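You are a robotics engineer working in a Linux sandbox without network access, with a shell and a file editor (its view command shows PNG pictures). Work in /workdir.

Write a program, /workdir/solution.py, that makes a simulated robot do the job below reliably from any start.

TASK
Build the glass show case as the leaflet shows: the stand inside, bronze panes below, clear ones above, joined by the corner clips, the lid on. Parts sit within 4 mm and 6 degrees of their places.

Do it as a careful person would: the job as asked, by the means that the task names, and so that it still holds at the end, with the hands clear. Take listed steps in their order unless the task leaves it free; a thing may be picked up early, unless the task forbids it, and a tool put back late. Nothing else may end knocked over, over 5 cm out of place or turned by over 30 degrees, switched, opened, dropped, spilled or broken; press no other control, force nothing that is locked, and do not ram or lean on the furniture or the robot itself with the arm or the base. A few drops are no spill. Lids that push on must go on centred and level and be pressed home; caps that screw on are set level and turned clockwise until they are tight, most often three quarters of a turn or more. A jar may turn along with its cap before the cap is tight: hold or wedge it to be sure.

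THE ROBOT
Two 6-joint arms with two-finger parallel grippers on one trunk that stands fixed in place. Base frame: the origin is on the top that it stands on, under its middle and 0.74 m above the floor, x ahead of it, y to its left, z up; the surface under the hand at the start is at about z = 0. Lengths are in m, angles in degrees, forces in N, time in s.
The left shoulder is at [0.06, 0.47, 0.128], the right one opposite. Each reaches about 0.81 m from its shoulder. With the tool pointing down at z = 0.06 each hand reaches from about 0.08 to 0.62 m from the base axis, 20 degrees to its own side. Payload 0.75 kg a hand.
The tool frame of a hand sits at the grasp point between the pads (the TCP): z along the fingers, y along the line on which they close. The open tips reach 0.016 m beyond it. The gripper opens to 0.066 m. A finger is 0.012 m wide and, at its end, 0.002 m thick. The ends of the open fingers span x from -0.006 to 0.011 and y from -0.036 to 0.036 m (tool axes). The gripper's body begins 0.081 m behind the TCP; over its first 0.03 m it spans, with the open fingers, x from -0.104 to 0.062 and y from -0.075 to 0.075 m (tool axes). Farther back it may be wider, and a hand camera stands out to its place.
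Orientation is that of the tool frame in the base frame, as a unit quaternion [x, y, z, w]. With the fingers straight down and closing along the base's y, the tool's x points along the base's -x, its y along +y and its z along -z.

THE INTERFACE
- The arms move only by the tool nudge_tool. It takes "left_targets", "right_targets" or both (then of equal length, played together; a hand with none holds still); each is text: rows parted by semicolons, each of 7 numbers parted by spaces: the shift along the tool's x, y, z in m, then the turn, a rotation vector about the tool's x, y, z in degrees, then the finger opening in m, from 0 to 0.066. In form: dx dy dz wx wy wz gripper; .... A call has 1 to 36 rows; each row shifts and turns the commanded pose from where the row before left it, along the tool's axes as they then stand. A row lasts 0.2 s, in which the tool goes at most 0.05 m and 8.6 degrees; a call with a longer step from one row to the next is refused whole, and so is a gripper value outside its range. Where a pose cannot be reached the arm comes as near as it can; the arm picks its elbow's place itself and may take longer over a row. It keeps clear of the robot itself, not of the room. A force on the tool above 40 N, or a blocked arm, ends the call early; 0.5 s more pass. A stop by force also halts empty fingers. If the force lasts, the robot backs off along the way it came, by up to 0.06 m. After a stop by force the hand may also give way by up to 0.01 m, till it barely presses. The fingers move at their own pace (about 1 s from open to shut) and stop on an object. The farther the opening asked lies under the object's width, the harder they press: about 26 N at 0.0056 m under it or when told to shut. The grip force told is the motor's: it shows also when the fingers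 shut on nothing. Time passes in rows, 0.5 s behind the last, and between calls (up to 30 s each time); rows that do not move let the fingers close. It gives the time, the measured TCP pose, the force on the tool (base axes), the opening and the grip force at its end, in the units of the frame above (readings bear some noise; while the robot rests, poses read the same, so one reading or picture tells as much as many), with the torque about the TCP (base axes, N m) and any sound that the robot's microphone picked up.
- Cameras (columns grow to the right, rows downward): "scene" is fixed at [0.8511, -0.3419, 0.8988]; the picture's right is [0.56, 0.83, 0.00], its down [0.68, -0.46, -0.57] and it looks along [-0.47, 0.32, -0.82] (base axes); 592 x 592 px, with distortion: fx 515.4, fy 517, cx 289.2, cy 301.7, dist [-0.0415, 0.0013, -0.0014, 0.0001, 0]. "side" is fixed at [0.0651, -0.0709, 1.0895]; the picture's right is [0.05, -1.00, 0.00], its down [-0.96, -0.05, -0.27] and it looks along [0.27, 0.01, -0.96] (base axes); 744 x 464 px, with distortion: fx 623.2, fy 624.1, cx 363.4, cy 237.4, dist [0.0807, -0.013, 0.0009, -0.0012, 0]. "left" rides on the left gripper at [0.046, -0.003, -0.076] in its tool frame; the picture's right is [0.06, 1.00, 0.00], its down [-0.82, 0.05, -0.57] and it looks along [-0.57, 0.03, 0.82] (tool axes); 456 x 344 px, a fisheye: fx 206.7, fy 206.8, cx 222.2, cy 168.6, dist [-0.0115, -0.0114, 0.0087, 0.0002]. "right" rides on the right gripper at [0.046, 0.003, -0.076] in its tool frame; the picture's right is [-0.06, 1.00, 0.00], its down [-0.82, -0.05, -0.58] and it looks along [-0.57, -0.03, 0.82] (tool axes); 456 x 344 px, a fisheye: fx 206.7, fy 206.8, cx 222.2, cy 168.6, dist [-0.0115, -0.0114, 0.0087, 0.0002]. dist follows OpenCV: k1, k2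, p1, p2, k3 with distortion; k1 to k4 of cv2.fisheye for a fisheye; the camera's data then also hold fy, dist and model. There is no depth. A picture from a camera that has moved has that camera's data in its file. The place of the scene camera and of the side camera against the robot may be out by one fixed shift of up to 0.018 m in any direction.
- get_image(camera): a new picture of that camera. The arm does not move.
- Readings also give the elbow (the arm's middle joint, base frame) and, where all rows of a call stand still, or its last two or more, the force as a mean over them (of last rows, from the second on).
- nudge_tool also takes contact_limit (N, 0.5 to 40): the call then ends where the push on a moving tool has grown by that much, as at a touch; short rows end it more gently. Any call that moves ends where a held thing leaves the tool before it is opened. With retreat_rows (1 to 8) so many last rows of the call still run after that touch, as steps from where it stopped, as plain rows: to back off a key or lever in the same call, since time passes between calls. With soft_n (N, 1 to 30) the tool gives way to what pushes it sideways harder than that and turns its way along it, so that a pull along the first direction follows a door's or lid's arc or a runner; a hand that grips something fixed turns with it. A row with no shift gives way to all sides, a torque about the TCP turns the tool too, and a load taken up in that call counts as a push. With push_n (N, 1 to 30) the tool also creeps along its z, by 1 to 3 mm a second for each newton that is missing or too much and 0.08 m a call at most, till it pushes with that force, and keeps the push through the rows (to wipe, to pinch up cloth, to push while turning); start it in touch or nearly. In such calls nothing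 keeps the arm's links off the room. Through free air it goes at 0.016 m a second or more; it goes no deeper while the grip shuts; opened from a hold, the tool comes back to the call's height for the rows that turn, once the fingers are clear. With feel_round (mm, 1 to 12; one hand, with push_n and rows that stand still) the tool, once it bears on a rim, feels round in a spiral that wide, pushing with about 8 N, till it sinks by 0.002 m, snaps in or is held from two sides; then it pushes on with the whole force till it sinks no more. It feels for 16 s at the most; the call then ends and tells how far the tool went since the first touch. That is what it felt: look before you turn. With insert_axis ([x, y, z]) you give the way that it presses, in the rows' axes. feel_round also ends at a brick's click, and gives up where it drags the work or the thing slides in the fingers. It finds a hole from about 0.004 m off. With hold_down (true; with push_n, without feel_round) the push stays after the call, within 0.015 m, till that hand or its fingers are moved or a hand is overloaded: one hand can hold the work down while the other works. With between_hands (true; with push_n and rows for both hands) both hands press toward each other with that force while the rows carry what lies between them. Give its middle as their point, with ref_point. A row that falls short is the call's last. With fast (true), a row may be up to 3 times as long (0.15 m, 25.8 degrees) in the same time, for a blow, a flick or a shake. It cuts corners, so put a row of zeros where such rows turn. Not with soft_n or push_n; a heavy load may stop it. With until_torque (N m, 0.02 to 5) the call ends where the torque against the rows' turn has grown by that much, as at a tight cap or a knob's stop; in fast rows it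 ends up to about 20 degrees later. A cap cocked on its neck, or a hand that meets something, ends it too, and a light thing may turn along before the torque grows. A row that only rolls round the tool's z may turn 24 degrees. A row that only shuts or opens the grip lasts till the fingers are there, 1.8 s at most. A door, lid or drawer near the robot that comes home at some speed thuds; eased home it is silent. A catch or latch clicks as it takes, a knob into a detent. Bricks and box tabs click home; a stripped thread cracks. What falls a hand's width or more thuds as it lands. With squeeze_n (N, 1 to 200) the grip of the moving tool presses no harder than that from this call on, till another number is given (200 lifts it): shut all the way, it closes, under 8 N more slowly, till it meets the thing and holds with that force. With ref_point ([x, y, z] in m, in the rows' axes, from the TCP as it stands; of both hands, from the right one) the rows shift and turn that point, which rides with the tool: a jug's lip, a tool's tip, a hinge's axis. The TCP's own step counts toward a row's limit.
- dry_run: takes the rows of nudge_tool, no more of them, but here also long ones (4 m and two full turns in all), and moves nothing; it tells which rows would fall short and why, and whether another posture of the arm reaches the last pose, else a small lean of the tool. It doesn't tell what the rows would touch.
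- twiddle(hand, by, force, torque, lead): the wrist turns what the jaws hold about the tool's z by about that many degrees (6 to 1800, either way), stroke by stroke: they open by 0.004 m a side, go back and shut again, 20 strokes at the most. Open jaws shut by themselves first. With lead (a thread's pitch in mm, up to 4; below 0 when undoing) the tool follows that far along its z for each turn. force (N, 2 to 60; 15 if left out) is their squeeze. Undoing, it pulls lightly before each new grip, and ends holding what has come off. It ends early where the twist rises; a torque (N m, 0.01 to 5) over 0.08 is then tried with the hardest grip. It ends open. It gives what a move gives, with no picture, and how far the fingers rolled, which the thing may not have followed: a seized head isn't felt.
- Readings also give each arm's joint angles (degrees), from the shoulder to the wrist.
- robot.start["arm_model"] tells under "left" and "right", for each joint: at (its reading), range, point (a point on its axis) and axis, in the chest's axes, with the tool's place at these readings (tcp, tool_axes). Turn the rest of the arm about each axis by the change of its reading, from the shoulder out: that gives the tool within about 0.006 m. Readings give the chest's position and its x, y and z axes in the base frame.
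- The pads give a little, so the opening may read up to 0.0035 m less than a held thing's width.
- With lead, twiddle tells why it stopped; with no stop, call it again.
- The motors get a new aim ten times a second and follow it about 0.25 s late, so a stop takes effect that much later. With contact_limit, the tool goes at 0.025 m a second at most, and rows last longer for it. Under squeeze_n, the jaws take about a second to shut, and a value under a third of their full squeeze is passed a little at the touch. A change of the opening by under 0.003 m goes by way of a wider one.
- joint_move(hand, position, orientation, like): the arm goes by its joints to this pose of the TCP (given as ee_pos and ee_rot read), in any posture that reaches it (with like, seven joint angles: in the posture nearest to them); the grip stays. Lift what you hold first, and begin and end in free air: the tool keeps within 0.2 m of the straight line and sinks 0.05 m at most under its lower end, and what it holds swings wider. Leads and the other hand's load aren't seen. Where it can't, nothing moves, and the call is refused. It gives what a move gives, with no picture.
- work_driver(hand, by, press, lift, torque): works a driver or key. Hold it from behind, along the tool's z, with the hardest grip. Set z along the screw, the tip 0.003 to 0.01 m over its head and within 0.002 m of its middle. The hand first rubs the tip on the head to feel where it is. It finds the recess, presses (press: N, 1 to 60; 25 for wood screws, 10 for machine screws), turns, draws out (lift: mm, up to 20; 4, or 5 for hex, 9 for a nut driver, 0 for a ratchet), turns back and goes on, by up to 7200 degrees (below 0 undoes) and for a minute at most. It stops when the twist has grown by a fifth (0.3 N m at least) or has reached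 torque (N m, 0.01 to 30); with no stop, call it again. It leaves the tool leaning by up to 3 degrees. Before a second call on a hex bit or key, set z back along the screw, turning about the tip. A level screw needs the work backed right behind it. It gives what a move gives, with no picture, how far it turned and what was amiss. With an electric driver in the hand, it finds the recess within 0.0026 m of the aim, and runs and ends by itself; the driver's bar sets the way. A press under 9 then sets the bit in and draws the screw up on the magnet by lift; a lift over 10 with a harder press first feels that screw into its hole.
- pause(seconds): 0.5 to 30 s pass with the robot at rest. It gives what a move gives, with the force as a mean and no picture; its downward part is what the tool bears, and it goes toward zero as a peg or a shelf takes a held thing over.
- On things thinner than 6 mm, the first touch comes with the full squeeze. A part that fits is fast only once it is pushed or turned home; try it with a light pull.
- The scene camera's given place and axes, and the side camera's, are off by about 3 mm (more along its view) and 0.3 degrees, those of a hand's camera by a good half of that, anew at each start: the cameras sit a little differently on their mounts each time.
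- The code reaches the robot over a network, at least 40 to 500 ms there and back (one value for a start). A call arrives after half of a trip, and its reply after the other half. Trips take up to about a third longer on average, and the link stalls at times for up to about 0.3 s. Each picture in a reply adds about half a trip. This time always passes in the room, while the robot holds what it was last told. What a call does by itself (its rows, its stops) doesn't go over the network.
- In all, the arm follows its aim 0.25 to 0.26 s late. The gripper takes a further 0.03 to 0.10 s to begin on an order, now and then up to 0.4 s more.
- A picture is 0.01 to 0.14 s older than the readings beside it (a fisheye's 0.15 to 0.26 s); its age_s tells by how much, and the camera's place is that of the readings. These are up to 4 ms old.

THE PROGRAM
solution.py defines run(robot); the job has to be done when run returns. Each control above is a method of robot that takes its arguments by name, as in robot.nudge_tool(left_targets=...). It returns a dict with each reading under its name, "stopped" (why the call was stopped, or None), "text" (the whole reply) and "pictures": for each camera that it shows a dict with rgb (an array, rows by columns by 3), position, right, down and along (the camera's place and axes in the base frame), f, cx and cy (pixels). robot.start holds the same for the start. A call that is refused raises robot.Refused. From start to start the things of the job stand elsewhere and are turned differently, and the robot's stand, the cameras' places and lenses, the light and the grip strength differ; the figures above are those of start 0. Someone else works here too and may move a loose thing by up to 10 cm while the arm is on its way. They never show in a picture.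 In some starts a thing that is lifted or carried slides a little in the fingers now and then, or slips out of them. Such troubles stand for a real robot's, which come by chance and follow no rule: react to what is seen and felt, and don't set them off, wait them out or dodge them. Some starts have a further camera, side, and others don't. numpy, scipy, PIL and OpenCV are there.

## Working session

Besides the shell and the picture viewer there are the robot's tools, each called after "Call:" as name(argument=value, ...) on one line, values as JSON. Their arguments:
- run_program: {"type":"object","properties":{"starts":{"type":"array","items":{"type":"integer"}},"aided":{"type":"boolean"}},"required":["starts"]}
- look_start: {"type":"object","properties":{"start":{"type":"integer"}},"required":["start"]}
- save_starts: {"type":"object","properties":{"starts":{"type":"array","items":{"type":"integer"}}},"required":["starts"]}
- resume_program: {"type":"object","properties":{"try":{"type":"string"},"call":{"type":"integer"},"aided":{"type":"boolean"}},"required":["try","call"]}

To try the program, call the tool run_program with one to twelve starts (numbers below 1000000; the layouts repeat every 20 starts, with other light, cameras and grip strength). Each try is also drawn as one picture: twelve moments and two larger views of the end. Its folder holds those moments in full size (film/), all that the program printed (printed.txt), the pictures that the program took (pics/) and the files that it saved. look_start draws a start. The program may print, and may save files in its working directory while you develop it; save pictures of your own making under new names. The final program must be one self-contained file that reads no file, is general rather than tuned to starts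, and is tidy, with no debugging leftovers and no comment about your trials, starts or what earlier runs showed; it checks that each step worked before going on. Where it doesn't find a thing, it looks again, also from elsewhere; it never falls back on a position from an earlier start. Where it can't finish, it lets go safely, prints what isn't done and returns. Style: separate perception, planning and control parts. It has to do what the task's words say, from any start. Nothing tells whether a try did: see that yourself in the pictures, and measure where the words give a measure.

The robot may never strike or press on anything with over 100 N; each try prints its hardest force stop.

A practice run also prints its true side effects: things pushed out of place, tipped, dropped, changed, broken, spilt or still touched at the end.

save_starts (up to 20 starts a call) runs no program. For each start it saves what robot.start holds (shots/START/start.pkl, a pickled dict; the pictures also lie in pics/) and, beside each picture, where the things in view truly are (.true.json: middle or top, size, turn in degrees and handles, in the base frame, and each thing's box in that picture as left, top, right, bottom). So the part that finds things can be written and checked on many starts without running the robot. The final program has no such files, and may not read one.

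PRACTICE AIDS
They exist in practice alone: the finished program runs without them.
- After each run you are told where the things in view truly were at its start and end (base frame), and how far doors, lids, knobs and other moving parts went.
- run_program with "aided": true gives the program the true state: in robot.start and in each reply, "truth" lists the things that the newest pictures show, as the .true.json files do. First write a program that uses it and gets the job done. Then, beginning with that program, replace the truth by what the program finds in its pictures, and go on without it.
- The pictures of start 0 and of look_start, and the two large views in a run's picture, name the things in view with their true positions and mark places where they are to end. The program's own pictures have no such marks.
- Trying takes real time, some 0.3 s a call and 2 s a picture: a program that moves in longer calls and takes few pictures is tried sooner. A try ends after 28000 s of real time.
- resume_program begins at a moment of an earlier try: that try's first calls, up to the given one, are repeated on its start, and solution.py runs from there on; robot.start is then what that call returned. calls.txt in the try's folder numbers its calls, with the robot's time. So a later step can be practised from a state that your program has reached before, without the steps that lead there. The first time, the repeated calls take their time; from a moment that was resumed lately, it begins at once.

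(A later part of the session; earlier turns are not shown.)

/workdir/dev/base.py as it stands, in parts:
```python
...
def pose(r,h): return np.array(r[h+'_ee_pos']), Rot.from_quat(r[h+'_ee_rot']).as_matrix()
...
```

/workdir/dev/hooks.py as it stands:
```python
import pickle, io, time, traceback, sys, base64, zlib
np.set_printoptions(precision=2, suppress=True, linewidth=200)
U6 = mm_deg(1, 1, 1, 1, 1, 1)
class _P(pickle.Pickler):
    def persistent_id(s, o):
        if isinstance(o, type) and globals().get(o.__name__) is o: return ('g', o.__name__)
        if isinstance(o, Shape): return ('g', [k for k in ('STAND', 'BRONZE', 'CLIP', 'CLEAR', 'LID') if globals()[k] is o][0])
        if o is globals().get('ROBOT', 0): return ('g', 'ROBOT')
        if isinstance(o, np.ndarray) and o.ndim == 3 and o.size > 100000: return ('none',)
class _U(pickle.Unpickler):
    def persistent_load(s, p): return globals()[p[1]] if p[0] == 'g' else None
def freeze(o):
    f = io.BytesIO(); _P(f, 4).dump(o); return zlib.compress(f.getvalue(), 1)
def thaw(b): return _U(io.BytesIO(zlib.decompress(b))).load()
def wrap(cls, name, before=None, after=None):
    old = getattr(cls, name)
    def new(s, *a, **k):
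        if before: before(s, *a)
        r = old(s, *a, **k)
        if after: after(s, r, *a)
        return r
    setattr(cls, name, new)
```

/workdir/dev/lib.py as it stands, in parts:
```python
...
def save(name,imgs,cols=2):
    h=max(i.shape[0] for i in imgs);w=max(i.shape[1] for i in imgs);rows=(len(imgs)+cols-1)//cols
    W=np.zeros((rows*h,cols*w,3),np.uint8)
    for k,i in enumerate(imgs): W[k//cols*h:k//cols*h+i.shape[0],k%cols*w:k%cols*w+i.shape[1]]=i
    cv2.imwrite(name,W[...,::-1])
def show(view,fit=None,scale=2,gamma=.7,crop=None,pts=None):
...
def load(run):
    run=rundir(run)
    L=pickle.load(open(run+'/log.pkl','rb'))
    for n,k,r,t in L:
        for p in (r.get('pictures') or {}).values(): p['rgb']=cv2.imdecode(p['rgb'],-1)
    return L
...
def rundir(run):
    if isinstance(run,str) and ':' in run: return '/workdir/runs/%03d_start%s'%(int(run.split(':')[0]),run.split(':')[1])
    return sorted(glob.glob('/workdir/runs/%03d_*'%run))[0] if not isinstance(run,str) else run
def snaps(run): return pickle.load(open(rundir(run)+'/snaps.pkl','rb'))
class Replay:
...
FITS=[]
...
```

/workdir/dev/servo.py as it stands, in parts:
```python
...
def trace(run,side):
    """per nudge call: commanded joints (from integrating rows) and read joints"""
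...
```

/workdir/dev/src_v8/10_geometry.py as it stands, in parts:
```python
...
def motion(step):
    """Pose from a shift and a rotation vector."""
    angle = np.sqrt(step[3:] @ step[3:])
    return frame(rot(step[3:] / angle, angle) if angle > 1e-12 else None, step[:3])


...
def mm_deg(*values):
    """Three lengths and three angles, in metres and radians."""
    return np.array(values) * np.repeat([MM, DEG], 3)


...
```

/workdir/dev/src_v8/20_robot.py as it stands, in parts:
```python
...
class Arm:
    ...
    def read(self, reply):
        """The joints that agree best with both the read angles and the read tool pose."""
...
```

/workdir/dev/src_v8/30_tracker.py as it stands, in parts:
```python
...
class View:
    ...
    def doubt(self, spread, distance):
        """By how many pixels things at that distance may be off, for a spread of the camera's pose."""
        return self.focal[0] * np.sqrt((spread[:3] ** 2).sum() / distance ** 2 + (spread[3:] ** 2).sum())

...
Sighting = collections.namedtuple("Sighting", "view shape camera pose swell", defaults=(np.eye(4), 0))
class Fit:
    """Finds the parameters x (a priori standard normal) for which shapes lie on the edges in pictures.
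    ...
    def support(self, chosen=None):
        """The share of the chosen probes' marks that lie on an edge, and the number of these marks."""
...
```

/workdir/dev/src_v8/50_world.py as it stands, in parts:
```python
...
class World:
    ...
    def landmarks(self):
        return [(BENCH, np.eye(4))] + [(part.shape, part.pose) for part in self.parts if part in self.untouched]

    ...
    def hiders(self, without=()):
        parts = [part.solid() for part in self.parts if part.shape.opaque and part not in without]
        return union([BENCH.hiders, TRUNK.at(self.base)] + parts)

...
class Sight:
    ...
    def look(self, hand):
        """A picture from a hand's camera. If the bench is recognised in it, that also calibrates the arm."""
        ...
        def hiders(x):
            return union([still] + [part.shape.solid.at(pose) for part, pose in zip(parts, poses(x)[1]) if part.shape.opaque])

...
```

```bash
cd /workdir; ls runs | tail -30; for s in 435 423; do echo == $s; grep -v "judged\|meas " runs/023_start$s/trace.txt | tail -40 | cut -c1-220; done
```

```text
021_start361
021_start363
021_start364
021_start367
021_start368
021_start371
021_start373
021_start375
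021_start376
021_start377
021_start378
021_start382
022_start400
022_start401
022_start402
022_start404
022_start406
022_start408
022_start409
022_start410
022_start412
022_start414
022_start417
022_start419
023_start423
023_start425
023_start427
023_start431
023_start433
023_start435
== 435
23    moved l 17 off 1.0 -0.1 -1.7 0.2 -0.1 0.0 
25    moved l 4 off 0.7 -0.4 2.0 0.1 0.2 0.1 
26    moved l 1 off 0.5 0.7 -1.1 0.1 0.1 0.3 
28 DEPTH 28 25.3 0.0 112.5
30    moved l 2 off 0.3 0.3 1.4 -0.0 -0.2 0.2 
32 DEPTH 19 23.2 -0.0 106.1
34    moved l 2 off -0.8 0.2 -0.3 0.1 -0.1 0.1 
36 DEPTH 10 21.2 -0.0 94.8
38    moved l 2 off -0.7 -0.3 0.5 0.1 -0.1 0.1 
40 DEPTH 0 18.7 -0.0 86.5
42    moved l 8 off -0.2 0.3 -4.0 0.2 -0.0 0.2 
43    moved l 10 off 0.1 0.8 -1.6 0.4 -0.1 -0.1 
45    moved l 4 off 0.3 -0.4 0.0 -0.0 -0.4 0.1 
47 DEPTH 28 -29.7 0.0 111.7
49    moved l 2 off 0.8 0.3 0.2 -0.1 -0.3 0.2 
51 DEPTH 19 -26.1 0.0 105.2
53    moved l 2 off 1.2 -0.5 0.5 -0.1 -0.3 -0.2 
55 DEPTH 10 -22.4 0.0 97.4
57    moved l 2 off 1.0 -0.9 -0.3 -0.1 -0.0 0.2 
59 DEPTH 0 -17.3 0.0 87.5
61    moved l 8 off 0.3 -0.7 0.0 -0.2 -0.4 -0.0 
62    moved l 31 off 1.4 -0.5 1.0 -0.1 -0.5 0.0 
64    moved l 5 off -0.0 -0.5 0.5 0.0 0.1 -0.1 
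66 DEPTH 28 3.2 -0.0 116.2
68    moved l 2 off -0.6 0.3 0.3 0.1 0.2 -0.1 
70 DEPTH 19 2.3 0.0 107.1
72    moved l 2 off -0.1 0.3 0.5 0.0 0.1 -0.0 
74 DEPTH 10 1.9 0.0 98.3
76    moved l 2 off 0.1 0.5 0.9 0.2 -0.1 -0.1 
78 DEPTH 0 1.8 0.0 88.6
80    moved l 8 off 0.9 -0.4 -1.6 0.2 -0.0 -0.1 
81    moved l 14 off 0.5 -1.0 0.1 0.4 -0.1 -0.2 
82    moved r 16 off 0.4 -0.9 -0.2 0.2 0.1 0.1 
83   unlocated right
84    moved r 5 off 2.3 -1.0 17.4 0.1 -2.0 -0.3 
84 TROUBLE something is in the way of the right hand
84 finish
84 recover
85    moved r 4 off 0.5 0.5 3.7 0.8 -0.4 0.3 contact
86    moved r 17 off -1.7 0.2 -2.7 0.1 0.5 0.1 
== 423
74 DEPTH 10 3.8 0.0 97.4
76    moved l 2 off -0.4 0.4 0.3 0.2 0.0 0.0 
78 DEPTH 0 3.6 0.0 87.3
80    moved l 8 off 0.7 0.6 2.5 -0.0 -0.0 0.2 
81    moved r 12 off -1.2 0.9 0.2 0.0 0.1 0.1 
83    moved r 5 off -1.7 1.3 -0.8 0.1 0.3 0.2 
84    moved r 1 off 0.0 0.9 1.0 0.3 -0.3 0.1 
86 DEPTH 28 58.5 -0.0 104.7
88    moved r 2 off 0.3 0.2 -0.6 -0.2 -0.1 0.1 
90 DEPTH 19 50.0 0.0 96.4
92    moved r 2 off -1.5 -0.6 -0.0 -0.1 0.1 0.2 
94 DEPTH 10 44.4 0.0 90.3
96    moved r 2 off -1.9 -0.2 0.8 0.3 0.1 -0.0 
97    moved r 1 off 1.3 0.2 0.0 -0.1 0.0 -0.1 
99 DEPTH 0 38.2 0.0 82.9
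101    moved r 8 off 1.1 0.5 2.0 0.3 -0.9 -0.2 
102    moved r 4 off 1.7 1.2 0.6 0.0 -0.2 -0.1 
104    moved r 5 off 0.5 1.5 0.1 -0.0 0.2 0.1 
106 DEPTH 28 46.7 -0.0 105.5
108    moved r 2 off 0.8 1.7 0.3 -0.0 0.0 0.3 
110 DEPTH 19 43.2 0.0 98.1
112    moved r 2 off -0.2 0.3 -1.0 -0.3 0.1 -0.2 
114 DEPTH 10 37.7 0.0 89.2
116    moved r 2 off 0.3 0.5 -0.9 -0.3 0.1 0.1 
118 DEPTH 0 33.8 0.0 80.0
120    moved r 8 off 2.7 -0.4 1.8 -0.1 -0.4 -0.5 
121    moved r 31 off -0.0 0.9 0.1 0.1 -0.3 0.2 
123    moved r 4 off -1.5 0.7 0.2 0.1 0.0 0.2 
125 DEPTH 28 2.2 0.0 115.3
127    moved r 2 off 0.2 -0.6 -0.5 -0.0 0.2 0.2 
129 DEPTH 19 3.3 0.0 106.2
131    moved r 2 off 0.1 -0.9 0.4 -0.1 0.2 0.2 
133 DEPTH 10 3.8 0.0 97.5
135    moved r 2 off 0.6 -0.3 -0.7 -0.3 -0.1 0.1 
137 DEPTH 0 3.2 0.0 86.9
139    moved r 8 off 0.6 0.1 0.4 0.1 -0.1 -0.2 
139 finish
139 recover
140    moved l 17 off 3.1 1.6 0.2 0.2 -0.0 -0.2 
141    moved r 16 off -1.1 1.7 -0.9 -0.2 0.1 -0.1 
```

```bash
cd /workdir; cat dev/pic.py | head -40; cat dev/meas.py | head -30; grep -n "^8[0-6] " runs/023_start435/trace.txt | cut -c1-200; head -22 runs/023_start435/trace.txt | cut -c1-200
```

```text
# usage: pic.py run:start:call ... [s=scale] [c=cols] -> v/a.png (white-balanced pictures)
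exec(open('dev/lib.py').read())
ims=[];opt=dict(a.split('=') for a in sys.argv[1:] if '=' in a);cache={}
for a in sys.argv[1:]:
    if '=' in a: continue
    r,s,cs=a.split(':');d='runs/%03d_start%s'%(int(r),s)
    if d not in cache: cache={d:load(d)}
    L=cache[d]
    for c in cs.split(','):
        c=int(c);cam=L[c][1]['camera'];v=View(L[c][2]['pictures'][cam],white_balance(L[0][2]['pictures'][cam]))
        im=show(v,None,float(opt.get('s',1.4)),float(opt.get('g',1)));cv2.putText(im,f'{s}:{c}',(4,16),0,.55,(255,255,0),1);ims.append(im)
save('v/a.png',ims,int(opt.get('c',2)))
# usage: meas.py run [idx ...]  : redo measure calls; compare with truth; draw those listed
exec(open('dev/lib.py').read())
run=sys.argv[1];want=[int(a) for a in sys.argv[2:] if a.isdigit()];L=load(run);ims=[]
TR={'stand':'display stand','clip':'corner clip','lid':'case lid'}
CEN={'stand':(0,0,.034),'clip':(.009,.009,0),'lid':(0,0,.0215)}
pl=[t for l in L for t in (l[2].get('truth') or []) if t['name']=='case plinth']
for tag,i,b in snaps(run):
    if tag!='measure' or (want and i not in want): continue
    ROBOT=Replay(L,i);S,views,guesses,*rest=thaw(b)
    for v in views: refill(v,L)
    guesses={p:(g[0],np.diag(p.shape.slack) if p.shape is BRONZE and p.holder is None else g[1]) for p,g in guesses.items()}
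    r=S.measure(views,guesses,*rest);o=[]
    for p,f in r.items():
        c=apply(f.pose,CEN.get(p.shape.name,(0,0,.0545)));s='%s %.2f/%d'%(p.shape.name,f.support,f.count)
        T=[t for v in views for t in (L[v.index][2].get('truth') or []) if t['name']==TR.get(p.shape.name,p.shape.name)]
        if T:
            t=min(T,key=lambda t:np.linalg.norm(np.array(t['centre'])-(*pl[0]['centre'][:2],0)-c))
            s+=' err %s tilt %.1f/%d'%(((c-t['centre']+(*pl[0]['centre'][:2],0))/MM).round(1),np.degrees(np.arccos(abs(f.pose[2,2]))),t['tilt'])
        o.append(s)
    print(i,' | '.join(o))
    if want:
        for v in views:
            if 'z' in sys.argv:
                u=v.project(list(r.values())[0].pose[None,:3,3])[0];u=np.clip(u,(75,57),(381,287));ims.append(show(v,FITS[-1],6,crop=(u[0]-75,u[1]-57,u[0]+75,u[1]+57)))
            else: ims.append(show(v,FITS[-1],2))
if ims: save('v/a.png',ims,2)
106:80    moved l 8 off 0.9 -0.4 -1.6 0.2 -0.0 -0.1 
107:81    moved l 14 off 0.5 -1.0 0.1 0.4 -0.1 -0.2 
108:82    moved r 16 off 0.4 -0.9 -0.2 0.2 0.1 0.1 
109:83   unlocated right
110:83    meas clear pane sup 0.03 n 37 d 0.0 -0.2 0.0 1.5 0.0 0.0
111:84    moved r 5 off 2.3 -1.0 17.4 0.1 -2.0 -0.3 
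112:84 TROUBLE something is in the way of the right hand
113:84 finish
114:84 recover
115:85    moved r 4 off 0.5 0.5 3.7 0.8 -0.4 0.3 contact
116:86    moved r 17 off -1.7 0.2 -2.7 0.1 0.5 0.1 
2   unlocated left
5    moved r 7 off 0.2 -0.2 1.0 0.0 -0.2 -0.0 
6    moved l 12 off -0.4 -1.3 1.3 -0.2 -0.2 0.0 
8    moved l 8 off 1.2 -0.7 -1.0 0.0 -0.2 0.1 
10    moved l 8 off -1.5 -0.6 0.3 -0.0 -0.6 -0.1 
12    moved l 12 off -0.5 -0.2 1.2 -0.1 -0.2 -0.0 
14    moved l 14 off 1.8 0.7 1.1 -0.2 -0.2 -0.0 
15    moved r 10 off 1.4 1.3 1.1 -0.1 -0.3 -0.1 
17    moved r 17 off 1.5 0.4 0.2 -0.1 -0.2 0.0 
19    moved r 16 off 0.5 0.3 -0.2 0.2 0.0 -0.2 
21    moved r 19 off -0.9 0.1 1.1 0.1 0.2 -0.4 
22    meas lid sup 0.68 n 477 d -0.5 -0.6 1.5 -0.1 -0.1 -2.4
22    judged lid 0.72 62.3 -411.4 16.5
22    meas stand sup 0.71 n 262 d 0.9 0.4 -0.5 0.0 0.1 0.1
22    judged stand 0.76 194.7 318.6 14.5
22    meas stand sup 0.19 n 284 d 0.6 -0.5 0.5 2.1 1.4 -2.0
22    judged stand 0.17 221.0 311.0 77.4
22    meas stand sup 0.21 n 213 d 5.0 7.0 1.8 2.6 -2.8 0.5
22    judged stand 0.19 194.0 306.5 26.1
22    meas stand sup 0.18 n 283 d 1.0 2.2 -0.5 -3.7 -1.0 0.4
22    judged stand 0.16 140.9 341.2 28.8
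22    meas stand sup 0.19 n 183 d 3.4 5.2 -0.2 3.2 -1.7 1.0
```

```bash
cd /workdir; python3 dev/pic.py 23:435:83,21,28,40 s=1.6 c=2
```

```text
Traceback (most recent call last):
  File "/workdir/dev/pic.py", line 10, in <module>
    c=int(c);cam=L[c][1]['camera'];v=View(L[c][2]['pictures'][cam],white_balance(L[0][2]['pictures'][cam]))
                 ~~~~~~~^^^^^^^^^^
KeyError: 'camera'
```

View /workdir/v/a.png

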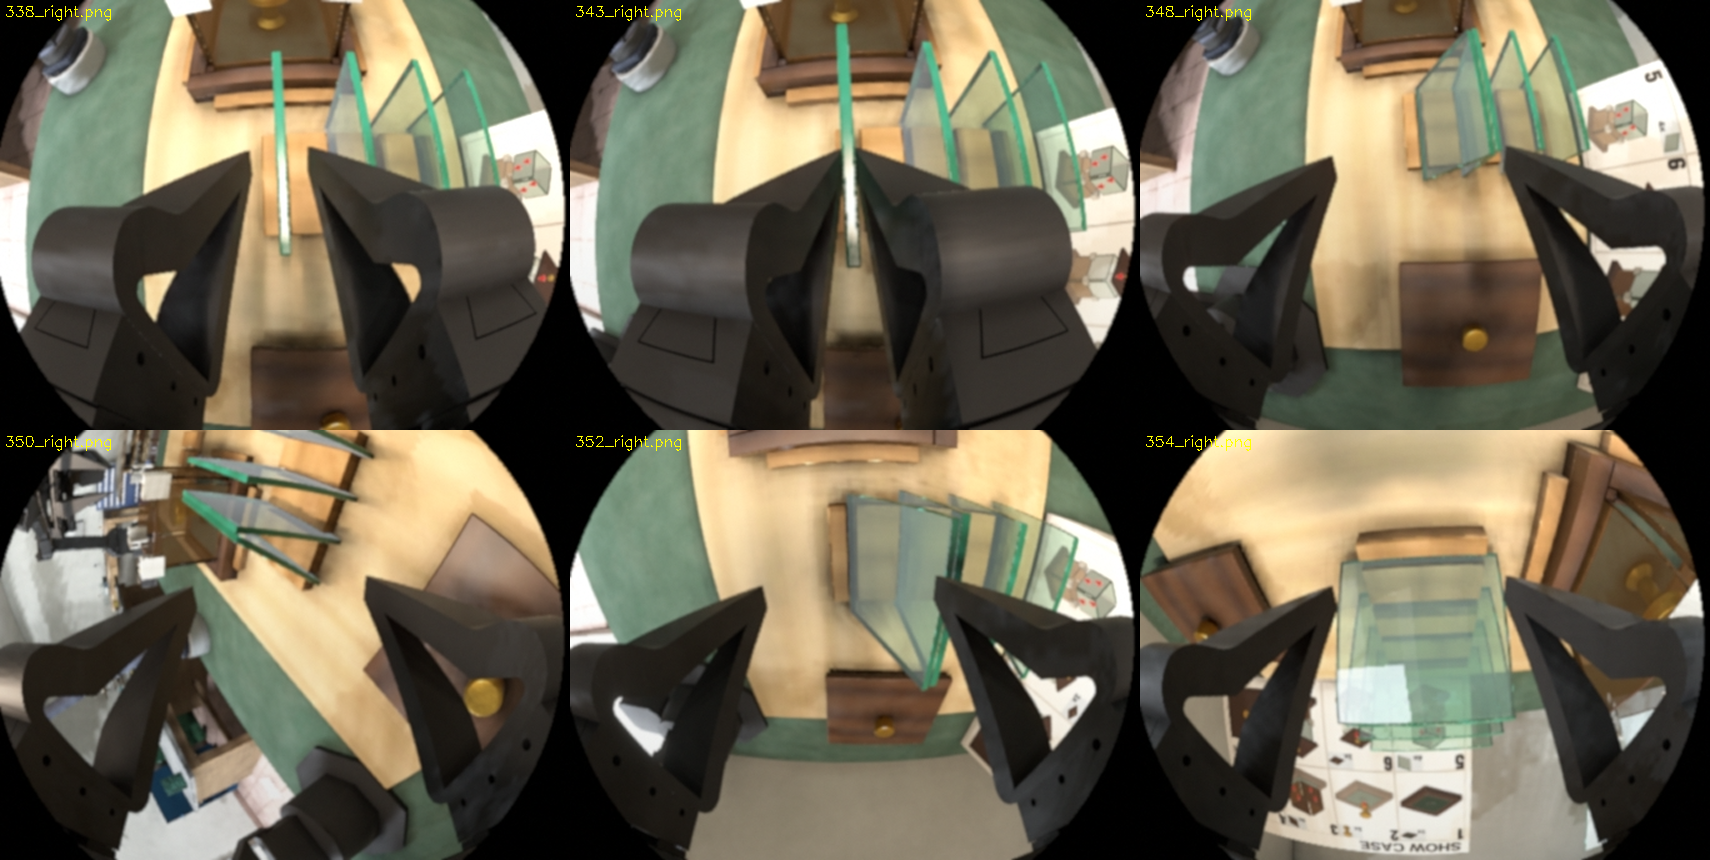

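```bash
cd /workdir; python3 - <<'E'
exec(open('dev/lib.py').read())
L=load('23:435')
print([(i,l[1].get('camera')) for i,l in enumerate(L) if l[0]=='get_image'])
E
```

```text
[(2, 'left'), (4, 'right'), (7, 'left'), (9, 'left'), (11, 'left'), (13, 'left'), (16, 'right'), (18, 'right'), (20, 'right'), (22, 'right'), (24, 'left'), (28, 'left'), (32, 'left'), (36, 'left'), (40, 'left'), (44, 'left'), (47, 'left'), (51, 'left'), (55, 'left'), (59, 'left'), (63, 'left'), (66, 'left'), (70, 'left'), (74, 'left'), (78, 'left'), (83, 'right')]
```

```bash
cd /workdir; python3 - <<'E'
exec(open('dev/lib.py').read())
L=load('23:435'); ims=[]
for tag,i,b in snaps('23:435'):
    if tag=='look' and i in (82,21,19,17):
        ROBOT=Replay(L,i);S,hand=thaw(b); S.robot=ROBOT
        v=S.look(hand); f=FITS[-1]
        print(i,v.located,f.support(),f.x, v.doubt(v.spread,.2))
        ims.append(show(v,f,2,1))
save('v/a.png',ims,2)
E
```

```text
17 True (np.float64(0.6647974082935425), np.float64(169.5)) [-0.51 -3.8  -0.05  2.71 -0.98  1.21] 1.645790489114477
19 True (np.float64(0.6416752587419973), np.float64(199.39999999999998)) [-2.26 -0.17 -1.23 -0.14  0.5   1.15] 1.5317310447318289
21 True (np.float64(0.6908221026309792), np.float64(276.0)) [-0.91 -2.    1.41  0.18  2.24 -0.67] 1.2354528531950322
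82 False (np.float64(0.09816954239070155), np.float64(235.5)) [ 0.55 -0.18  0.07 -0.27  0.3   0.33] 4.202072424525846
```

View /workdir/v/a.png

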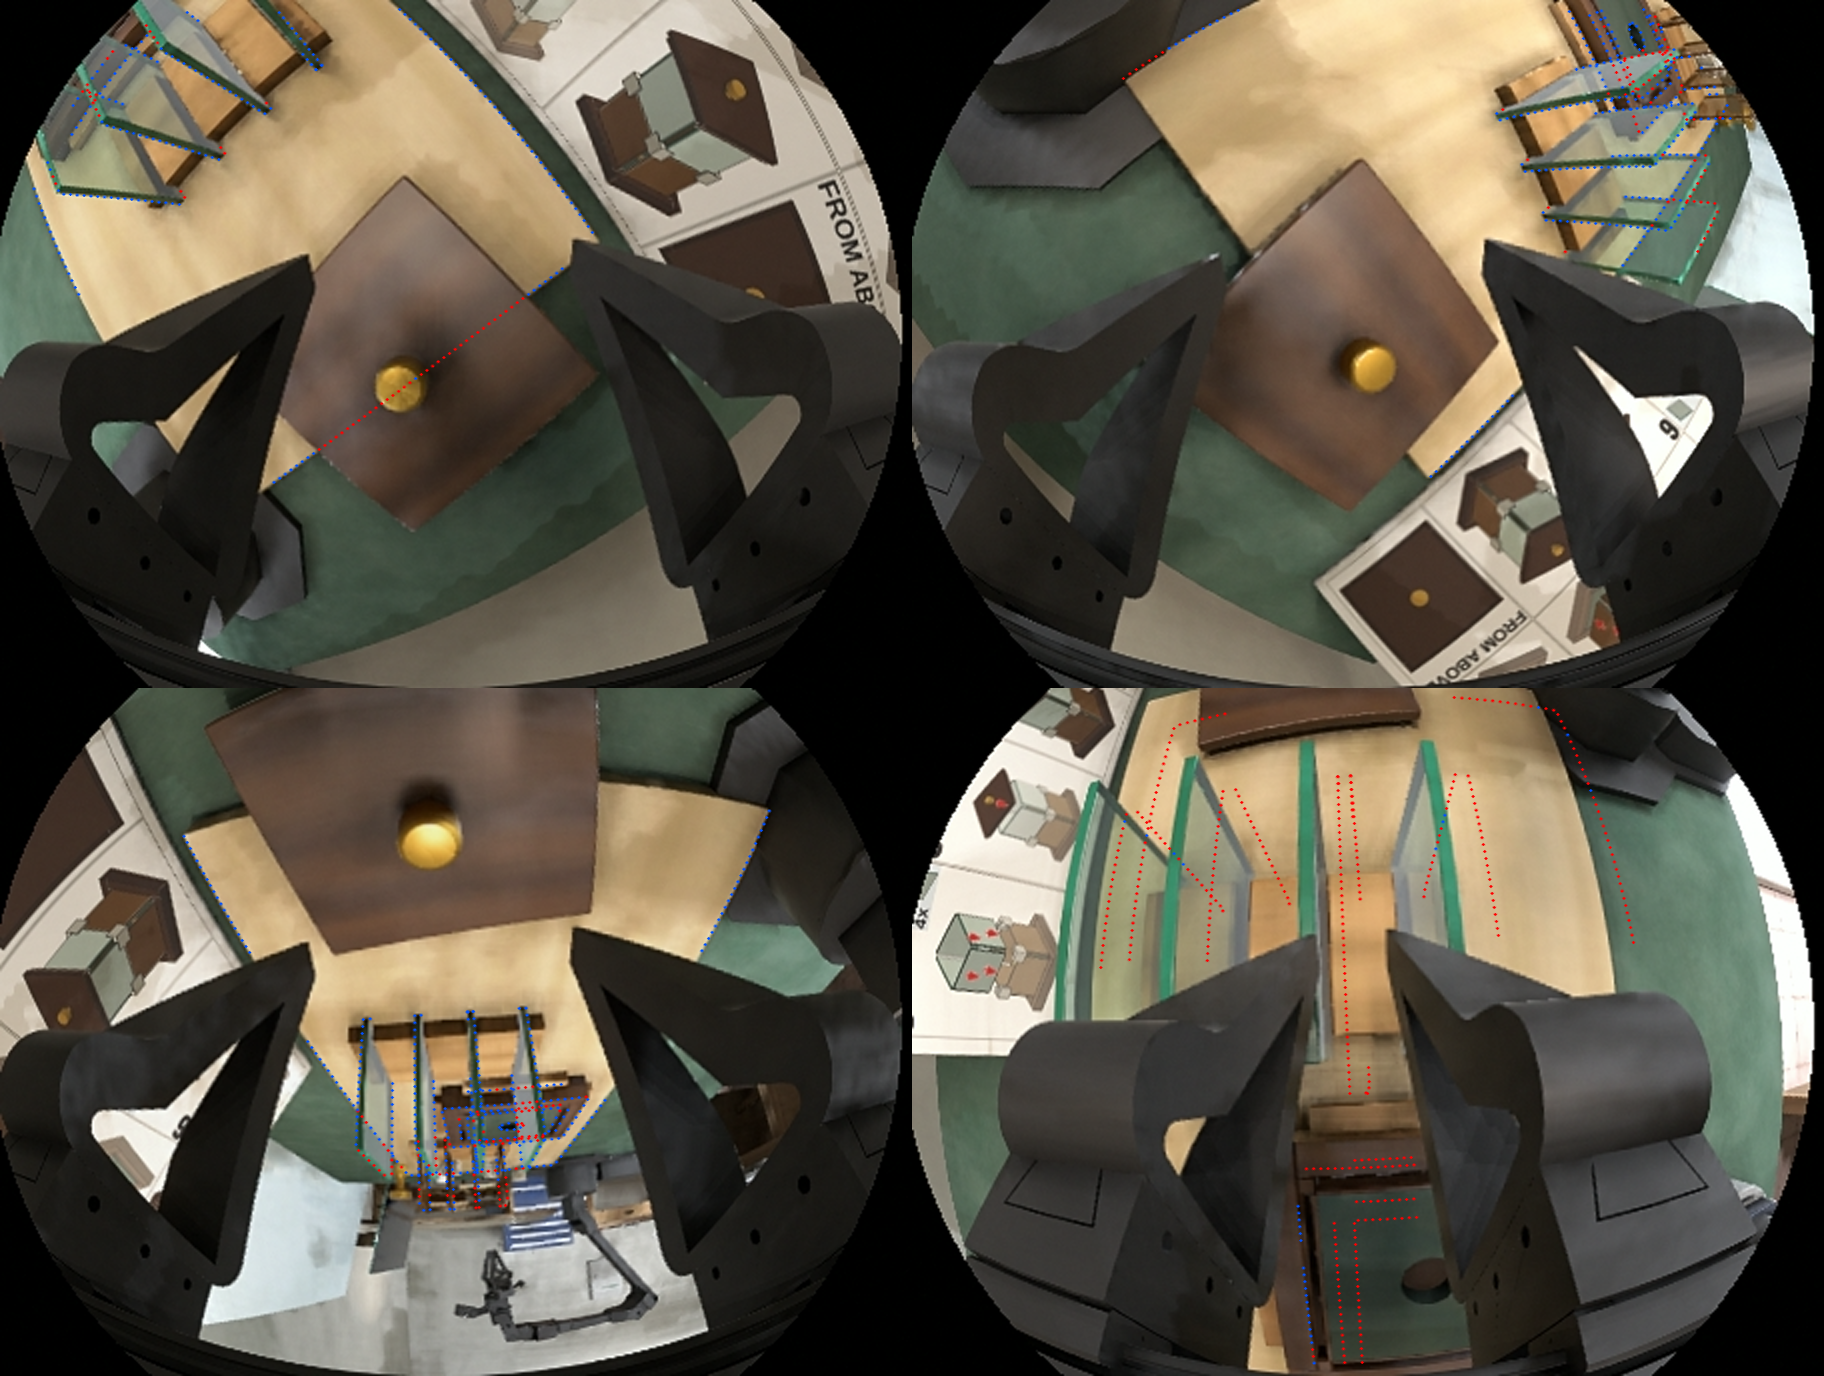

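```bash
cd /workdir; cat src/20_robot.py; grep -c unlocated runs/02[01]_*/trace.txt | tr '\n' ' '
```

```text
# ======================================================================================
# The robot: kinematics, outline and calibration
# ======================================================================================

SIDES = ("left", "right")
WIDE_OPEN = 0.066
PAD = np.array([2.7, 0, 11]) * MM


class Arm:
    """One arm's kinematics in the base frame, as its motors read them."""

    AXES = (EZ, EY, EY, EZ, EY, EZ)
    LEVERS = np.array([(0, 0, 0), (0, 0, 0), (0.05955, 0, 0.3), (0, 0, 0.3), (0, 0, 0), (0, 0, 0)])
    HAND = 0.1998
    LOW = np.radians([-175, -104, 13, -175, -105, -175])
    HIGH = np.radians([175, 70, 178, 175, 126, 175])
    MASSES = ((1, 0.8, (0.042, 0, 0.21)), (2, 0.75, (0, 0, 0.165)), (5, 0.9, (-0.008, 0, 0.09)))

    def __init__(self, side, start):
        self.side = side
        self.shoulder = np.round(start["chest position"], 3) + start["arm_model"][side]["point"][1]
        self.signs = np.array([-1, 1, 1, -1, 1, -1]) if side == "left" else np.ones(6)

    def links(self, joints):
        """The frames behind the six joints, and the tool's."""
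        poses = [frame(None, self.shoulder)]
        for axis, angle, lever in zip(self.AXES, joints, self.LEVERS):
            poses.append(poses[-1] @ frame(rot(axis, angle), lever))
        return np.array(poses[1:] + [poses[-1] @ shift(0, 0, self.HAND)])

    def tool(self, joints):
        return self.links(joints)[-1]

    def axes(self, links):
        return np.einsum("nij,nj->ni", links[:6, :3, :3], self.AXES)

    def jacobian(self, joints):
        links = self.links(joints)
        axes = self.axes(links)
        return np.r_[np.cross(axes, links[6, :3, 3] - links[:6, :3, 3]).T, axes.T]

    def weight(self, joints):
        """The torque of the arm's own weight on each joint."""
        links = self.links(joints)
        axes, torque = self.axes(links), np.zeros(6)
        for link, mass, centre in self.MASSES:
            lever = (apply(links[link], centre) - links[:6, :3, 3]) * (np.arange(6) <= link)[:, None]
            torque += 9.81 * mass * (axes[:, 1] * lever[:, 0] - axes[:, 0] * lever[:, 1])
        return torque

    def solve(self, pose):
        """The joints (elbow up, wrist bent forward) for a tool pose, or None if it is out of reach."""
        wrist = pose[:3, 3] - pose[:3, 2] * self.HAND - self.shoulder
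        upper, fore = np.linalg.norm(self.LEVERS[2:4], axis=1)
        kink = np.arctan2(self.LEVERS[2, 0], self.LEVERS[2, 2])
        cosine = (wrist @ wrist - upper ** 2 - fore ** 2) / (2 * upper * fore)
        if abs(cosine) >= 1:
            return None
        bend = np.arccos(cosine)
        waist = np.arctan2(wrist[1], wrist[0])
        lean = np.arctan2(np.hypot(*wrist[:2]), wrist[2]) - np.arctan2(fore * np.sin(bend), upper + fore * cosine)
        rest = (rot(EZ, waist) @ rot(EY, lean + bend)).T @ pose[:3, :3]
        joints = np.array([waist, lean - kink, bend + kink, np.arctan2(rest[1, 2], rest[0, 2]),
                           np.arccos(np.clip(rest[2, 2], -1, 1)), np.arctan2(rest[2, 1], -rest[2, 0])])
        return joints if (joints > self.LOW).all() and (joints < self.HIGH).all() else None

    def read(self, reply):
        """The joints that agree best with both the read angles and the read tool pose."""
        joints = np.radians(np.delete(reply[self.side + "_joint angles"], 2)) * self.signs
        pose = frame(Rotation.from_quat(reply[self.side + "_ee_rot"]).as_matrix(), reply[self.side + "_ee_pos"])
        trust = 1 / np.repeat([0.08 * MM, 0.06 * DEG], 3)
        rows = np.r_[self.jacobian(joints) * trust[:, None], np.eye(6) / (0.04 * DEG)]
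        misses = np.r_[offset(self.tool(joints), pose) * trust, np.zeros(6)]
        return joints + np.linalg.lstsq(rows, misses, rcond=None)[0]


FINGER = union([
    hull([(x, y, 16.5) for x in (-2, 8) for y in (0, 2.3)] + [(x, y, -47) for x in (-24.5, 21) for y in (5, 29)]),
    hull([(x, y, z) for x, z in ((24, -43), (31, -47), (31, -57), (24, -81), (-30, -81), (-25, -47)) for y in (3, 31)])])
RAIL = box((-36, 30), (-75, 75), (-135, -79))
FRONT = union([RAIL, box((-106, -30), (-30, 30), (-150, -77)), box((30, 64), (-20, 20), (-110, -62))])
PALM = union([FRONT, box((-40, 40), (-40, 40), (-225, -135))])
TRUNK = cylinder(40, 0, 900, 8)
TURRET = cylinder(85, -128, 35, 8)
FEET = union([cylinder(68, 0, 70)] + [piece.at(shift(0, side * 0.47, 0)) for side in (1, -1) for piece in (
    cylinder(122, 0, 20).at(shift(0.03, 0, 0)), box((-170, 130), (-75, 75), (0, 165)))])
LIMBS = ((1, box((-35, 75), (-45, 45), (0, 330))), (2, box((-30, 30), (-42, 42), (0, 205))),
         (3, box((-24, 24), (-40, 40), (-95, 0))))


@functools.lru_cache(maxsize=None)
def fingers(width_mm):
    """Each finger's blade and root, in the tool frame."""
    return union([FINGER.at(np.diag([1.0, side, 1, 1]) @ shift(0, width_mm * MM / 2, 0)) for side in (1, -1)])


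def outline(links, width):
    """The moving body of an arm."""
    hand = union([fingers(round(width / MM)), PALM]).at(links[6])
    return union([hand] + [limb.at(links[index]) for index, limb in LIMBS])


class Calibration:
    """Where an arm truly is, in the case frame, when its motors read given angles.

    The unknowns are the pose of its foot, each joint's offset and give under weight, and its camera's seat.
    """

    SPREAD = np.r_[12 * MM, 12 * MM, 5 * MM, np.array([0.5, 0.5, 0.8]) * DEG, np.full(6, 2 * DEG),
                   np.array([0.01, 0.3, 0.3, 2, 2, 2]) * DEG, np.full(3, 1.7 * MM), np.full(3, 0.17 * DEG)]
    SEATS = {"left": motion(np.array([46.47, -2.71, -76.25, -489.7, -461.4, 1458.9]) * MM),
             "right": motion(np.array([46.45, 2.79, -76.64, -468.8, -497.9, 1574.3]) * MM)}

    def __init__(self, arm, base):
        self.arm, self.rough_base = arm, base
        self.x, self.covariance = np.zeros(len(self.SPREAD)), np.eye(len(self.SPREAD))

    def terms(self, x=None):
        return ((self.x if x is None else x) * self.SPREAD).reshape(4, 6)

    def base(self, x=None):
        return self.rough_base @ motion(self.terms(x)[0])

    def bend(self, joints, x=None):
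        _, offsets, give, _ = self.terms(x)
        return offsets + give * self.arm.weight(joints)

    def links(self, joints, x=None):
        return self.base(x) @ self.arm.links(joints + self.bend(joints, x))

    def tool(self, joints, x=None):
        return self.links(joints, x)[-1]

    def seat(self, x=None):
        return self.SEATS[self.arm.side] @ motion(self.terms(x)[3])

    def camera(self, joints, x=None):
        return self.tool(joints, x) @ self.seat(x)

    def solve(self, tool):
        """The joint readings at which the tool truly has this pose, or None."""
        true = self.arm.solve(inverse(self.base()) @ tool)
        return None if true is None else true - self.bend(true - self.terms()[1])

    def expect(self, predict, noise):
        """A pose predicted from the unknowns, its spread, and the gain that turns a fit of it into a lesson."""
        pose = predict(self.x)
        slopes = np.stack([motion_of(inverse(pose) @ predict(self.x + step)) / 0.01
                           for step in 0.01 * np.eye(len(self.x))], 1)
        spread = np.linalg.cholesky(slopes @ self.covariance @ slopes.T + np.diag(noise ** 2))
        return pose, spread, self.covariance @ slopes.T @ np.linalg.inv(spread).T

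    def learn(self, gain, fit):
        self.x = self.x + gain @ fit.x
        self.covariance = self.covariance - gain @ (np.eye(6) - fit.covariance) @ gain.T


runs/020_start340/trace.txt:9 runs/020_start341/trace.txt:10 runs/020_start342/trace.txt:4 runs/020_start345/trace.txt:0 runs/020_start346/trace.txt:6 runs/020_start348/trace.txt:0 runs/020_start349/trace.txt:4 runs/020_start350/trace.txt:5 runs/020_start352/trace.txt:10 runs/020_start354/trace.txt:5 runs/020_start359/trace.txt:3 runs/020_start362/trace.txt:10 runs/021_start361/trace.txt:11 runs/021_start363/trace.txt:6 runs/021_start364/trace.txt:4 runs/021_start367/trace.txt:7 runs/021_start368/trace.txt:0 runs/021_start371/trace.txt:3 runs/021_start373/trace.txt:4 runs/021_start375/trace.txt:7 runs/021_start376/trace.txt:7 runs/021_start377/trace.txt:5 runs/021_start378/trace.txt:5 runs/021_start382/trace.txt:5 
```

```bash
cd /workdir; cat > dev/unloc.py <<'E'
exec(open('dev/lib.py').read())
def wide(S,view,k,reach=(36,9,3),tries=20000):
    spread=view.spread*k if np.isscalar(k) else np.linalg.cholesky(view.spread@view.spread.T+np.diag(k**2))
    lm,hid=S.world.landmarks(),S.world.hiders()
    fit=Fit(lambda x:[Sighting(view,sh,view.pose@motion(spread@x),p) for sh,p in lm],6,lambda x:hid,reach,tries)
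    return fit,spread
for run in sys.argv[1:]:
    L=load(run)
    un=[int(l.split()[0]) for l in open(rundir(run)+'/trace.txt') if 'unlocated' in l]
    for tag,i,b in snaps(run):
        if tag=='look' and i+1 in un:
            ROBOT=Replay(L,i);S,hand=thaw(b); S.robot=ROBOT
            v=S.look(hand); f=FITS[-1]
            if v.located: continue
            g,sp=wide(S,v,mm_deg(4,4,4,1,1,1))
            print(run,i+1,hand.side[0],hand.part.shape.name if hand.part else '-','narrow %.2f/%d'%f.support(),'doubt %.1f'%v.doubt(v.spread,.2),'wide %.2f/%d'%g.support(),(sp@g.x/U6).round(1),flush=True)
E
(python3 dev/unloc.py 23:435 21:361 21:363 21:364 21:367 21:371 21:373 21:375 > v/u1.txt &  python3 dev/unloc.py 21:376 21:377 21:378 21:382 20:340 20:341 20:352 20:362 > v/u2.txt; wait); cat v/u1.txt v/u2.txt
```

```text
23:435 2 l - narrow 0.84/68 doubt 36.9 wide 0.84/68 [ 1.6 -8.3 -9.3  0.1 -1.   2.8]
23:435 83 r - narrow 0.10/235 doubt 4.2 wide 0.79/209 [ 6.8  5.7  4.  -2.4  3.7 -0.1]
21:361 24 l - narrow 0.96/12 doubt 2.5 wide 0.96/12 [ 0.2 -0.   0.1 -0.   0.   0.1]
21:361 91 l - narrow 0.95/14 doubt 1.3 wide 0.96/14 [ 0.  -0.1  0.1  0.1 -0.  -0. ]
21:361 131 l stand narrow 0.92/10 doubt 1.2 wide 0.96/10 [ 0.1 -0.2  0.5 -0.  -0.1 -0. ]
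21:361 133 l stand narrow 0.00/0 doubt 1.2 wide 0.00/0 [0. 0. 0. 0. 0. 0.]
21:361 142 l - narrow 0.00/0 doubt 1.3 wide 0.00/0 [0. 0. 0. 0. 0. 0.]
21:361 146 l stand narrow 0.00/0 doubt 1.3 wide 0.00/0 [0. 0. 0. 0. 0. 0.]
21:361 494 r clear pane narrow 0.32/130 doubt 1.2 wide 0.38/123 [-2.9 -3.1 -1.3  1.4  0.4  0.2]
21:361 544 r lid narrow 0.00/0 doubt 1.1 wide 0.00/0 [0. 0. 0. 0. 0. 0.]
21:361 549 r lid narrow 0.00/0 doubt 1.1 wide 0.00/0 [0. 0. 0. 0. 0. 0.]
21:361 553 r lid narrow 0.00/0 doubt 1.1 wide 0.00/0 [0. 0. 0. 0. 0. 0.]
21:361 558 r lid narrow 0.00/0 doubt 1.1 wide 0.00/0 [0. 0. 0. 0. 0. 0.]
21:363 441 r lid narrow 0.00/0 doubt 1.1 wide 0.00/0 [0. 0. 0. 0. 0. 0.]
21:363 447 r lid narrow 0.00/0 doubt 1.1 wide 0.00/0 [0. 0. 0. 0. 0. 0.]
21:363 453 r lid narrow 0.00/0 doubt 1.1 wide 0.00/0 [0. 0. 0. 0. 0. 0.]
21:363 460 r lid narrow 0.00/0 doubt 1.1 wide 0.00/0 [0. 0. 0. 0. 0. 0.]
21:363 465 r lid narrow 0.00/0 doubt 1.1 wide 0.00/0 [0. 0. 0. 0. 0. 0.]
21:363 468 r lid narrow 0.00/0 doubt 1.1 wide 0.00/0 [0. 0. 0. 0. 0. 0.]
21:364 408 r lid narrow 0.00/0 doubt 1.1 wide 0.00/0 [0. 0. 0. 0. 0. 0.]
21:364 411 r lid narrow 0.00/0 doubt 1.1 wide 0.00/0 [0. 0. 0. 0. 0. 0.]
21:364 417 r lid narrow 0.00/0 doubt 1.1 wide 0.00/0 [0. 0. 0. 0. 0. 0.]
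21:364 420 r lid narrow 0.00/0 doubt 1.1 wide 0.00/0 [0. 0. 0. 0. 0. 0.]
21:367 2 l - narrow 0.59/55 doubt 36.6 wide 0.59/55 [-12.6  -0.2   1.5   0.   -1.3   1.1]
21:367 186 r - narrow 0.32/383 doubt 1.2 wide 0.32/382 [ 1.   0.3 -0.6  0.1 -0.3  0.1]
21:367 190 r - narrow 0.32/383 doubt 1.2 wide 0.32/383 [ 0.8  0.4 -0.4  0.1 -0.3  0.1]
21:367 457 r lid narrow 0.00/0 doubt 1.1 wide 0.00/0 [0. 0. 0. 0. 0. 0.]
21:367 463 r lid narrow 0.00/0 doubt 1.1 wide 0.00/0 [0. 0. 0. 0. 0. 0.]
21:367 468 r lid narrow 0.00/0 doubt 1.1 wide 0.00/0 [0. 0. 0. 0. 0. 0.]
21:367 475 r lid narrow 0.00/0 doubt 1.1 wide 0.00/0 [0. 0. 0. 0. 0. 0.]
21:371 502 r lid narrow 0.00/0 doubt 1.1 wide 0.00/0 [0. 0. 0. 0. 0. 0.]
21:371 505 r lid narrow 0.00/0 doubt 1.1 wide 0.00/0 [0. 0. 0. 0. 0. 0.]
21:371 510 r lid narrow 0.00/0 doubt 1.1 wide 0.00/0 [0. 0. 0. 0. 0. 0.]
21:373 456 r lid narrow 0.00/0 doubt 1.1 wide 0.00/0 [0. 0. 0. 0. 0. 0.]
21:373 461 r lid narrow 0.00/0 doubt 1.1 wide 0.00/0 [0. 0. 0. 0. 0. 0.]
21:373 466 r lid narrow 0.00/0 doubt 1.1 wide 0.00/0 [0. 0. 0. 0. 0. 0.]
21:373 472 r lid narrow 0.00/0 doubt 1.1 wide 0.00/0 [0. 0. 0. 0. 0. 0.]
21:375 2 l - narrow 0.84/69 doubt 36.9 wide 0.85/69 [-5.   4.3  2.1 -0.1 -1.3  2.9]
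21:375 222 l clip narrow 0.64/12 doubt 1.3 wide 0.73/12 [-0.2 -1.9 -0.5  0.1  0.5 -0.1]
21:375 405 r lid narrow 0.00/0 doubt 1.1 wide 0.00/0 [0. 0. 0. 0. 0. 0.]
21:375 409 r lid narrow 0.00/0 doubt 1.1 wide 0.00/0 [0. 0. 0. 0. 0. 0.]
21:375 415 r lid narrow 0.00/0 doubt 1.1 wide 0.00/0 [0. 0. 0. 0. 0. 0.]
21:375 424 r lid narrow 0.00/0 doubt 1.1 wide 0.00/0 [0. 0. 0. 0. 0. 0.]
21:375 427 r lid narrow 0.00/0 doubt 1.1 wide 0.00/0 [0. 0. 0. 0. 0. 0.]
21:376 158 r - narrow 0.34/369 doubt 1.2 wide 0.34/369 [ 0.6  0.1 -1.   0.2 -0.3  0.1]
21:376 162 r - narrow 0.34/369 doubt 1.2 wide 0.34/369 [ 0.5  0.2 -0.8  0.2 -0.3  0.1]
21:376 387 r lid narrow 0.00/0 doubt 1.1 wide 0.00/0 [0. 0. 0. 0. 0. 0.]
21:376 393 r lid narrow 0.00/0 doubt 1.1 wide 0.00/0 [0. 0. 0. 0. 0. 0.]
21:376 398 r lid narrow 0.00/0 doubt 1.1 wide 0.00/0 [0. 0. 0. 0. 0. 0.]
21:376 402 r lid narrow 0.00/0 doubt 1.1 wide 0.00/0 [0. 0. 0. 0. 0. 0.]
21:376 407 r lid narrow 0.00/0 doubt 1.1 wide 0.00/0 [0. 0. 0. 0. 0. 0.]
21:377 444 r lid narrow 0.00/0 doubt 1.1 wide 0.00/0 [0. 0. 0. 0. 0. 0.]
21:377 450 r lid narrow 0.00/0 doubt 1.1 wide 0.00/0 [0. 0. 0. 0. 0. 0.]
21:377 454 r lid narrow 0.00/0 doubt 1.1 wide 0.00/0 [0. 0. 0. 0. 0. 0.]
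21:377 459 r lid narrow 0.00/0 doubt 1.1 wide 0.00/0 [0. 0. 0. 0. 0. 0.]
21:377 464 r lid narrow 0.00/0 doubt 1.1 wide 0.00/0 [0. 0. 0. 0. 0. 0.]
21:378 439 r lid narrow 0.94/15 doubt 1.2 wide 0.96/15 [-0.2  0.3 -0.2 -0.1 -0.1 -0.1]
21:378 442 r lid narrow 0.00/0 doubt 1.1 wide 0.00/0 [0. 0. 0. 0. 0. 0.]
21:378 449 r lid narrow 0.00/0 doubt 1.1 wide 0.00/0 [0. 0. 0. 0. 0. 0.]
21:378 456 r lid narrow 0.00/0 doubt 1.1 wide 0.00/0 [0. 0. 0. 0. 0. 0.]
21:378 463 r lid narrow 0.00/0 doubt 1.1 wide 0.00/0 [0. 0. 0. 0. 0. 0.]
21:382 283 l clip narrow 0.90/9 doubt 1.5 wide 0.91/10 [-0.1 -0.1 -0.1 -0.  -0.  -0.1]
21:382 469 r lid narrow 0.93/7 doubt 1.1 wide 0.93/7 [-0.  0.  0. -0. -0. -0.]
21:382 472 r lid narrow 0.92/7 doubt 1.1 wide 0.92/7 [-0.  0.  0. -0. -0. -0.]
21:382 478 r lid narrow 0.92/7 doubt 1.1 wide 0.94/7 [-0.1  0.1  0.  -0.  -0.  -0.1]
21:382 483 r - narrow 0.94/8 doubt 1.1 wide 0.94/8 [-0.  0.  0. -0. -0. -0.]
20:340 24 l - narrow 0.93/5 doubt 2.4 wide 0.94/5 [-0.6 -0.2  0.3  0.  -0.1 -0.1]
20:340 30 l stand narrow 0.92/6 doubt 2.4 wide 0.94/6 [-0.9 -0.4  0.4  0.  -0.1 -0.1]
20:340 32 l stand narrow 0.92/5 doubt 2.6 wide 0.92/5 [-0. -0.  0.  0. -0. -0.]
20:340 508 r lid narrow 0.95/7 doubt 1.1 wide 0.95/6 [-0.1  0.1  0.  -0.  -0.  -0. ]
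20:340 513 r lid narrow 0.96/7 doubt 1.1 wide 0.96/7 [-0.  0.  0. -0. -0. -0.]
20:340 518 r lid narrow 0.93/7 doubt 1.1 wide 0.94/7 [-0.1  0.1  0.  -0.  -0.  -0.1]
20:340 523 r lid narrow 0.96/7 doubt 1.1 wide 0.96/7 [ 0. -0. -0.  0. -0.  0.]
20:340 528 r lid narrow 0.94/7 doubt 1.1 wide 0.94/7 [-0.  0.  0. -0. -0. -0.]
20:340 533 r - narrow 0.95/7 doubt 1.1 wide 0.95/7 [ 0. -0. -0.  0. -0.  0.]
20:341 24 l - narrow 0.92/11 doubt 2.4 wide 0.93/11 [ 0.2  0.   0.1 -0.   0.   0.1]
20:341 28 l stand narrow 0.92/10 doubt 2.4 wide 0.93/10 [ 0.  0.  0. -0. -0.  0.]
20:341 271 l - narrow 0.91/10 doubt 1.3 wide 0.91/10 [ 0.  -0.1  0.   0.   0.  -0. ]
20:341 323 l - narrow 0.91/11 doubt 1.2 wide 0.91/11 [ 0.  -0.1  0.   0.  -0.  -0. ]
20:341 329 l - narrow 0.00/0 doubt 1.2 wide 0.00/0 [0. 0. 0. 0. 0. 0.]
20:341 492 r lid narrow 0.00/0 doubt 1.1 wide 0.00/0 [0. 0. 0. 0. 0. 0.]
20:341 498 r lid narrow 0.00/0 doubt 1.1 wide 0.00/0 [0. 0. 0. 0. 0. 0.]
20:341 504 r lid narrow 0.00/0 doubt 1.1 wide 0.00/0 [0. 0. 0. 0. 0. 0.]
20:341 511 r lid narrow 0.00/0 doubt 1.1 wide 0.00/0 [0. 0. 0. 0. 0. 0.]
20:341 516 r lid narrow 0.00/0 doubt 1.1 wide 0.00/0 [0. 0. 0. 0. 0. 0.]
20:352 167 r - narrow 0.32/255 doubt 1.2 wide 0.33/254 [-0.   0.2 -1.3 -0.   0.2 -0.1]
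20:352 174 r - narrow 0.31/255 doubt 1.2 wide 0.32/255 [-0.2  0.3 -1.4 -0.   0.2 -0.1]
20:352 182 r - narrow 0.31/254 doubt 1.2 wide 0.31/257 [-0.1  0.5 -1.6 -0.1  0.2 -0.1]
20:352 186 r - narrow 0.31/254 doubt 1.2 wide 0.32/256 [-0.1  0.4 -1.4 -0.1  0.1 -0.1]
20:352 372 r - narrow 0.33/159 doubt 1.1 wide 0.34/160 [ 0.6  0.1  0.8 -0.  -0.1 -0. ]
20:352 448 r lid narrow 0.95/7 doubt 1.1 wide 0.95/7 [-0.1  0.1  0.  -0.  -0.  -0. ]
20:352 452 r lid narrow 0.93/8 doubt 1.1 wide 0.93/8 [-0.   0.1  0.  -0.  -0.  -0. ]
20:352 458 r lid narrow 0.95/7 doubt 1.1 wide 0.95/7 [ 0. -0. -0.  0.  0. -0.]
20:352 461 r lid narrow 0.95/7 doubt 1.1 wide 0.95/7 [-0.1  0.1  0.  -0.  -0.  -0. ]
20:352 466 r - narrow 0.93/7 doubt 1.1 wide 0.96/7 [-0.1  0.1  0.  -0.  -0.  -0.1]
20:362 54 l - narrow 0.95/5 doubt 1.4 wide 0.97/5 [ 0.2  0.1  0.1 -0.   0.1  0. ]
20:362 241 r - narrow 0.34/377 doubt 1.2 wide 0.35/374 [ 1.   0.6 -1.7  0.3 -0.2  0.2]
20:362 244 r - narrow 0.33/377 doubt 1.2 wide 0.34/375 [ 1.1  0.6 -1.8  0.3 -0.3  0.2]
20:362 252 r - narrow 0.32/375 doubt 1.2 wide 0.32/375 [ 0.8  0.5 -1.4  0.3 -0.2  0.2]
20:362 259 r - narrow 0.27/376 doubt 1.2 wide 0.27/375 [ 0.9  0.4 -1.6  0.2 -0.2  0.2]
20:362 263 r - narrow 0.27/376 doubt 1.2 wide 0.27/375 [ 0.9  0.6 -1.4  0.2 -0.3  0.2]
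20:362 486 r - narrow 0.34/237 doubt 1.2 wide 0.33/251 [ 1.5 -2.2 -0.5 -0.3  0.1 -0.2]
20:362 490 r - narrow 0.33/242 doubt 1.2 wide 0.42/247 [-8.9 -8.3  2.2 -1.1  2.  -1.3]
20:362 492 r - narrow 0.27/204 doubt 1.1 wide 0.28/204 [ 0.5 -1.3  0.2 -0.2 -0.2  0.1]
20:362 498 r - narrow 0.29/291 doubt 1.1 wide 0.29/291 [-0.2  2.2 -0.1  0.2 -0.  -0.1]
```

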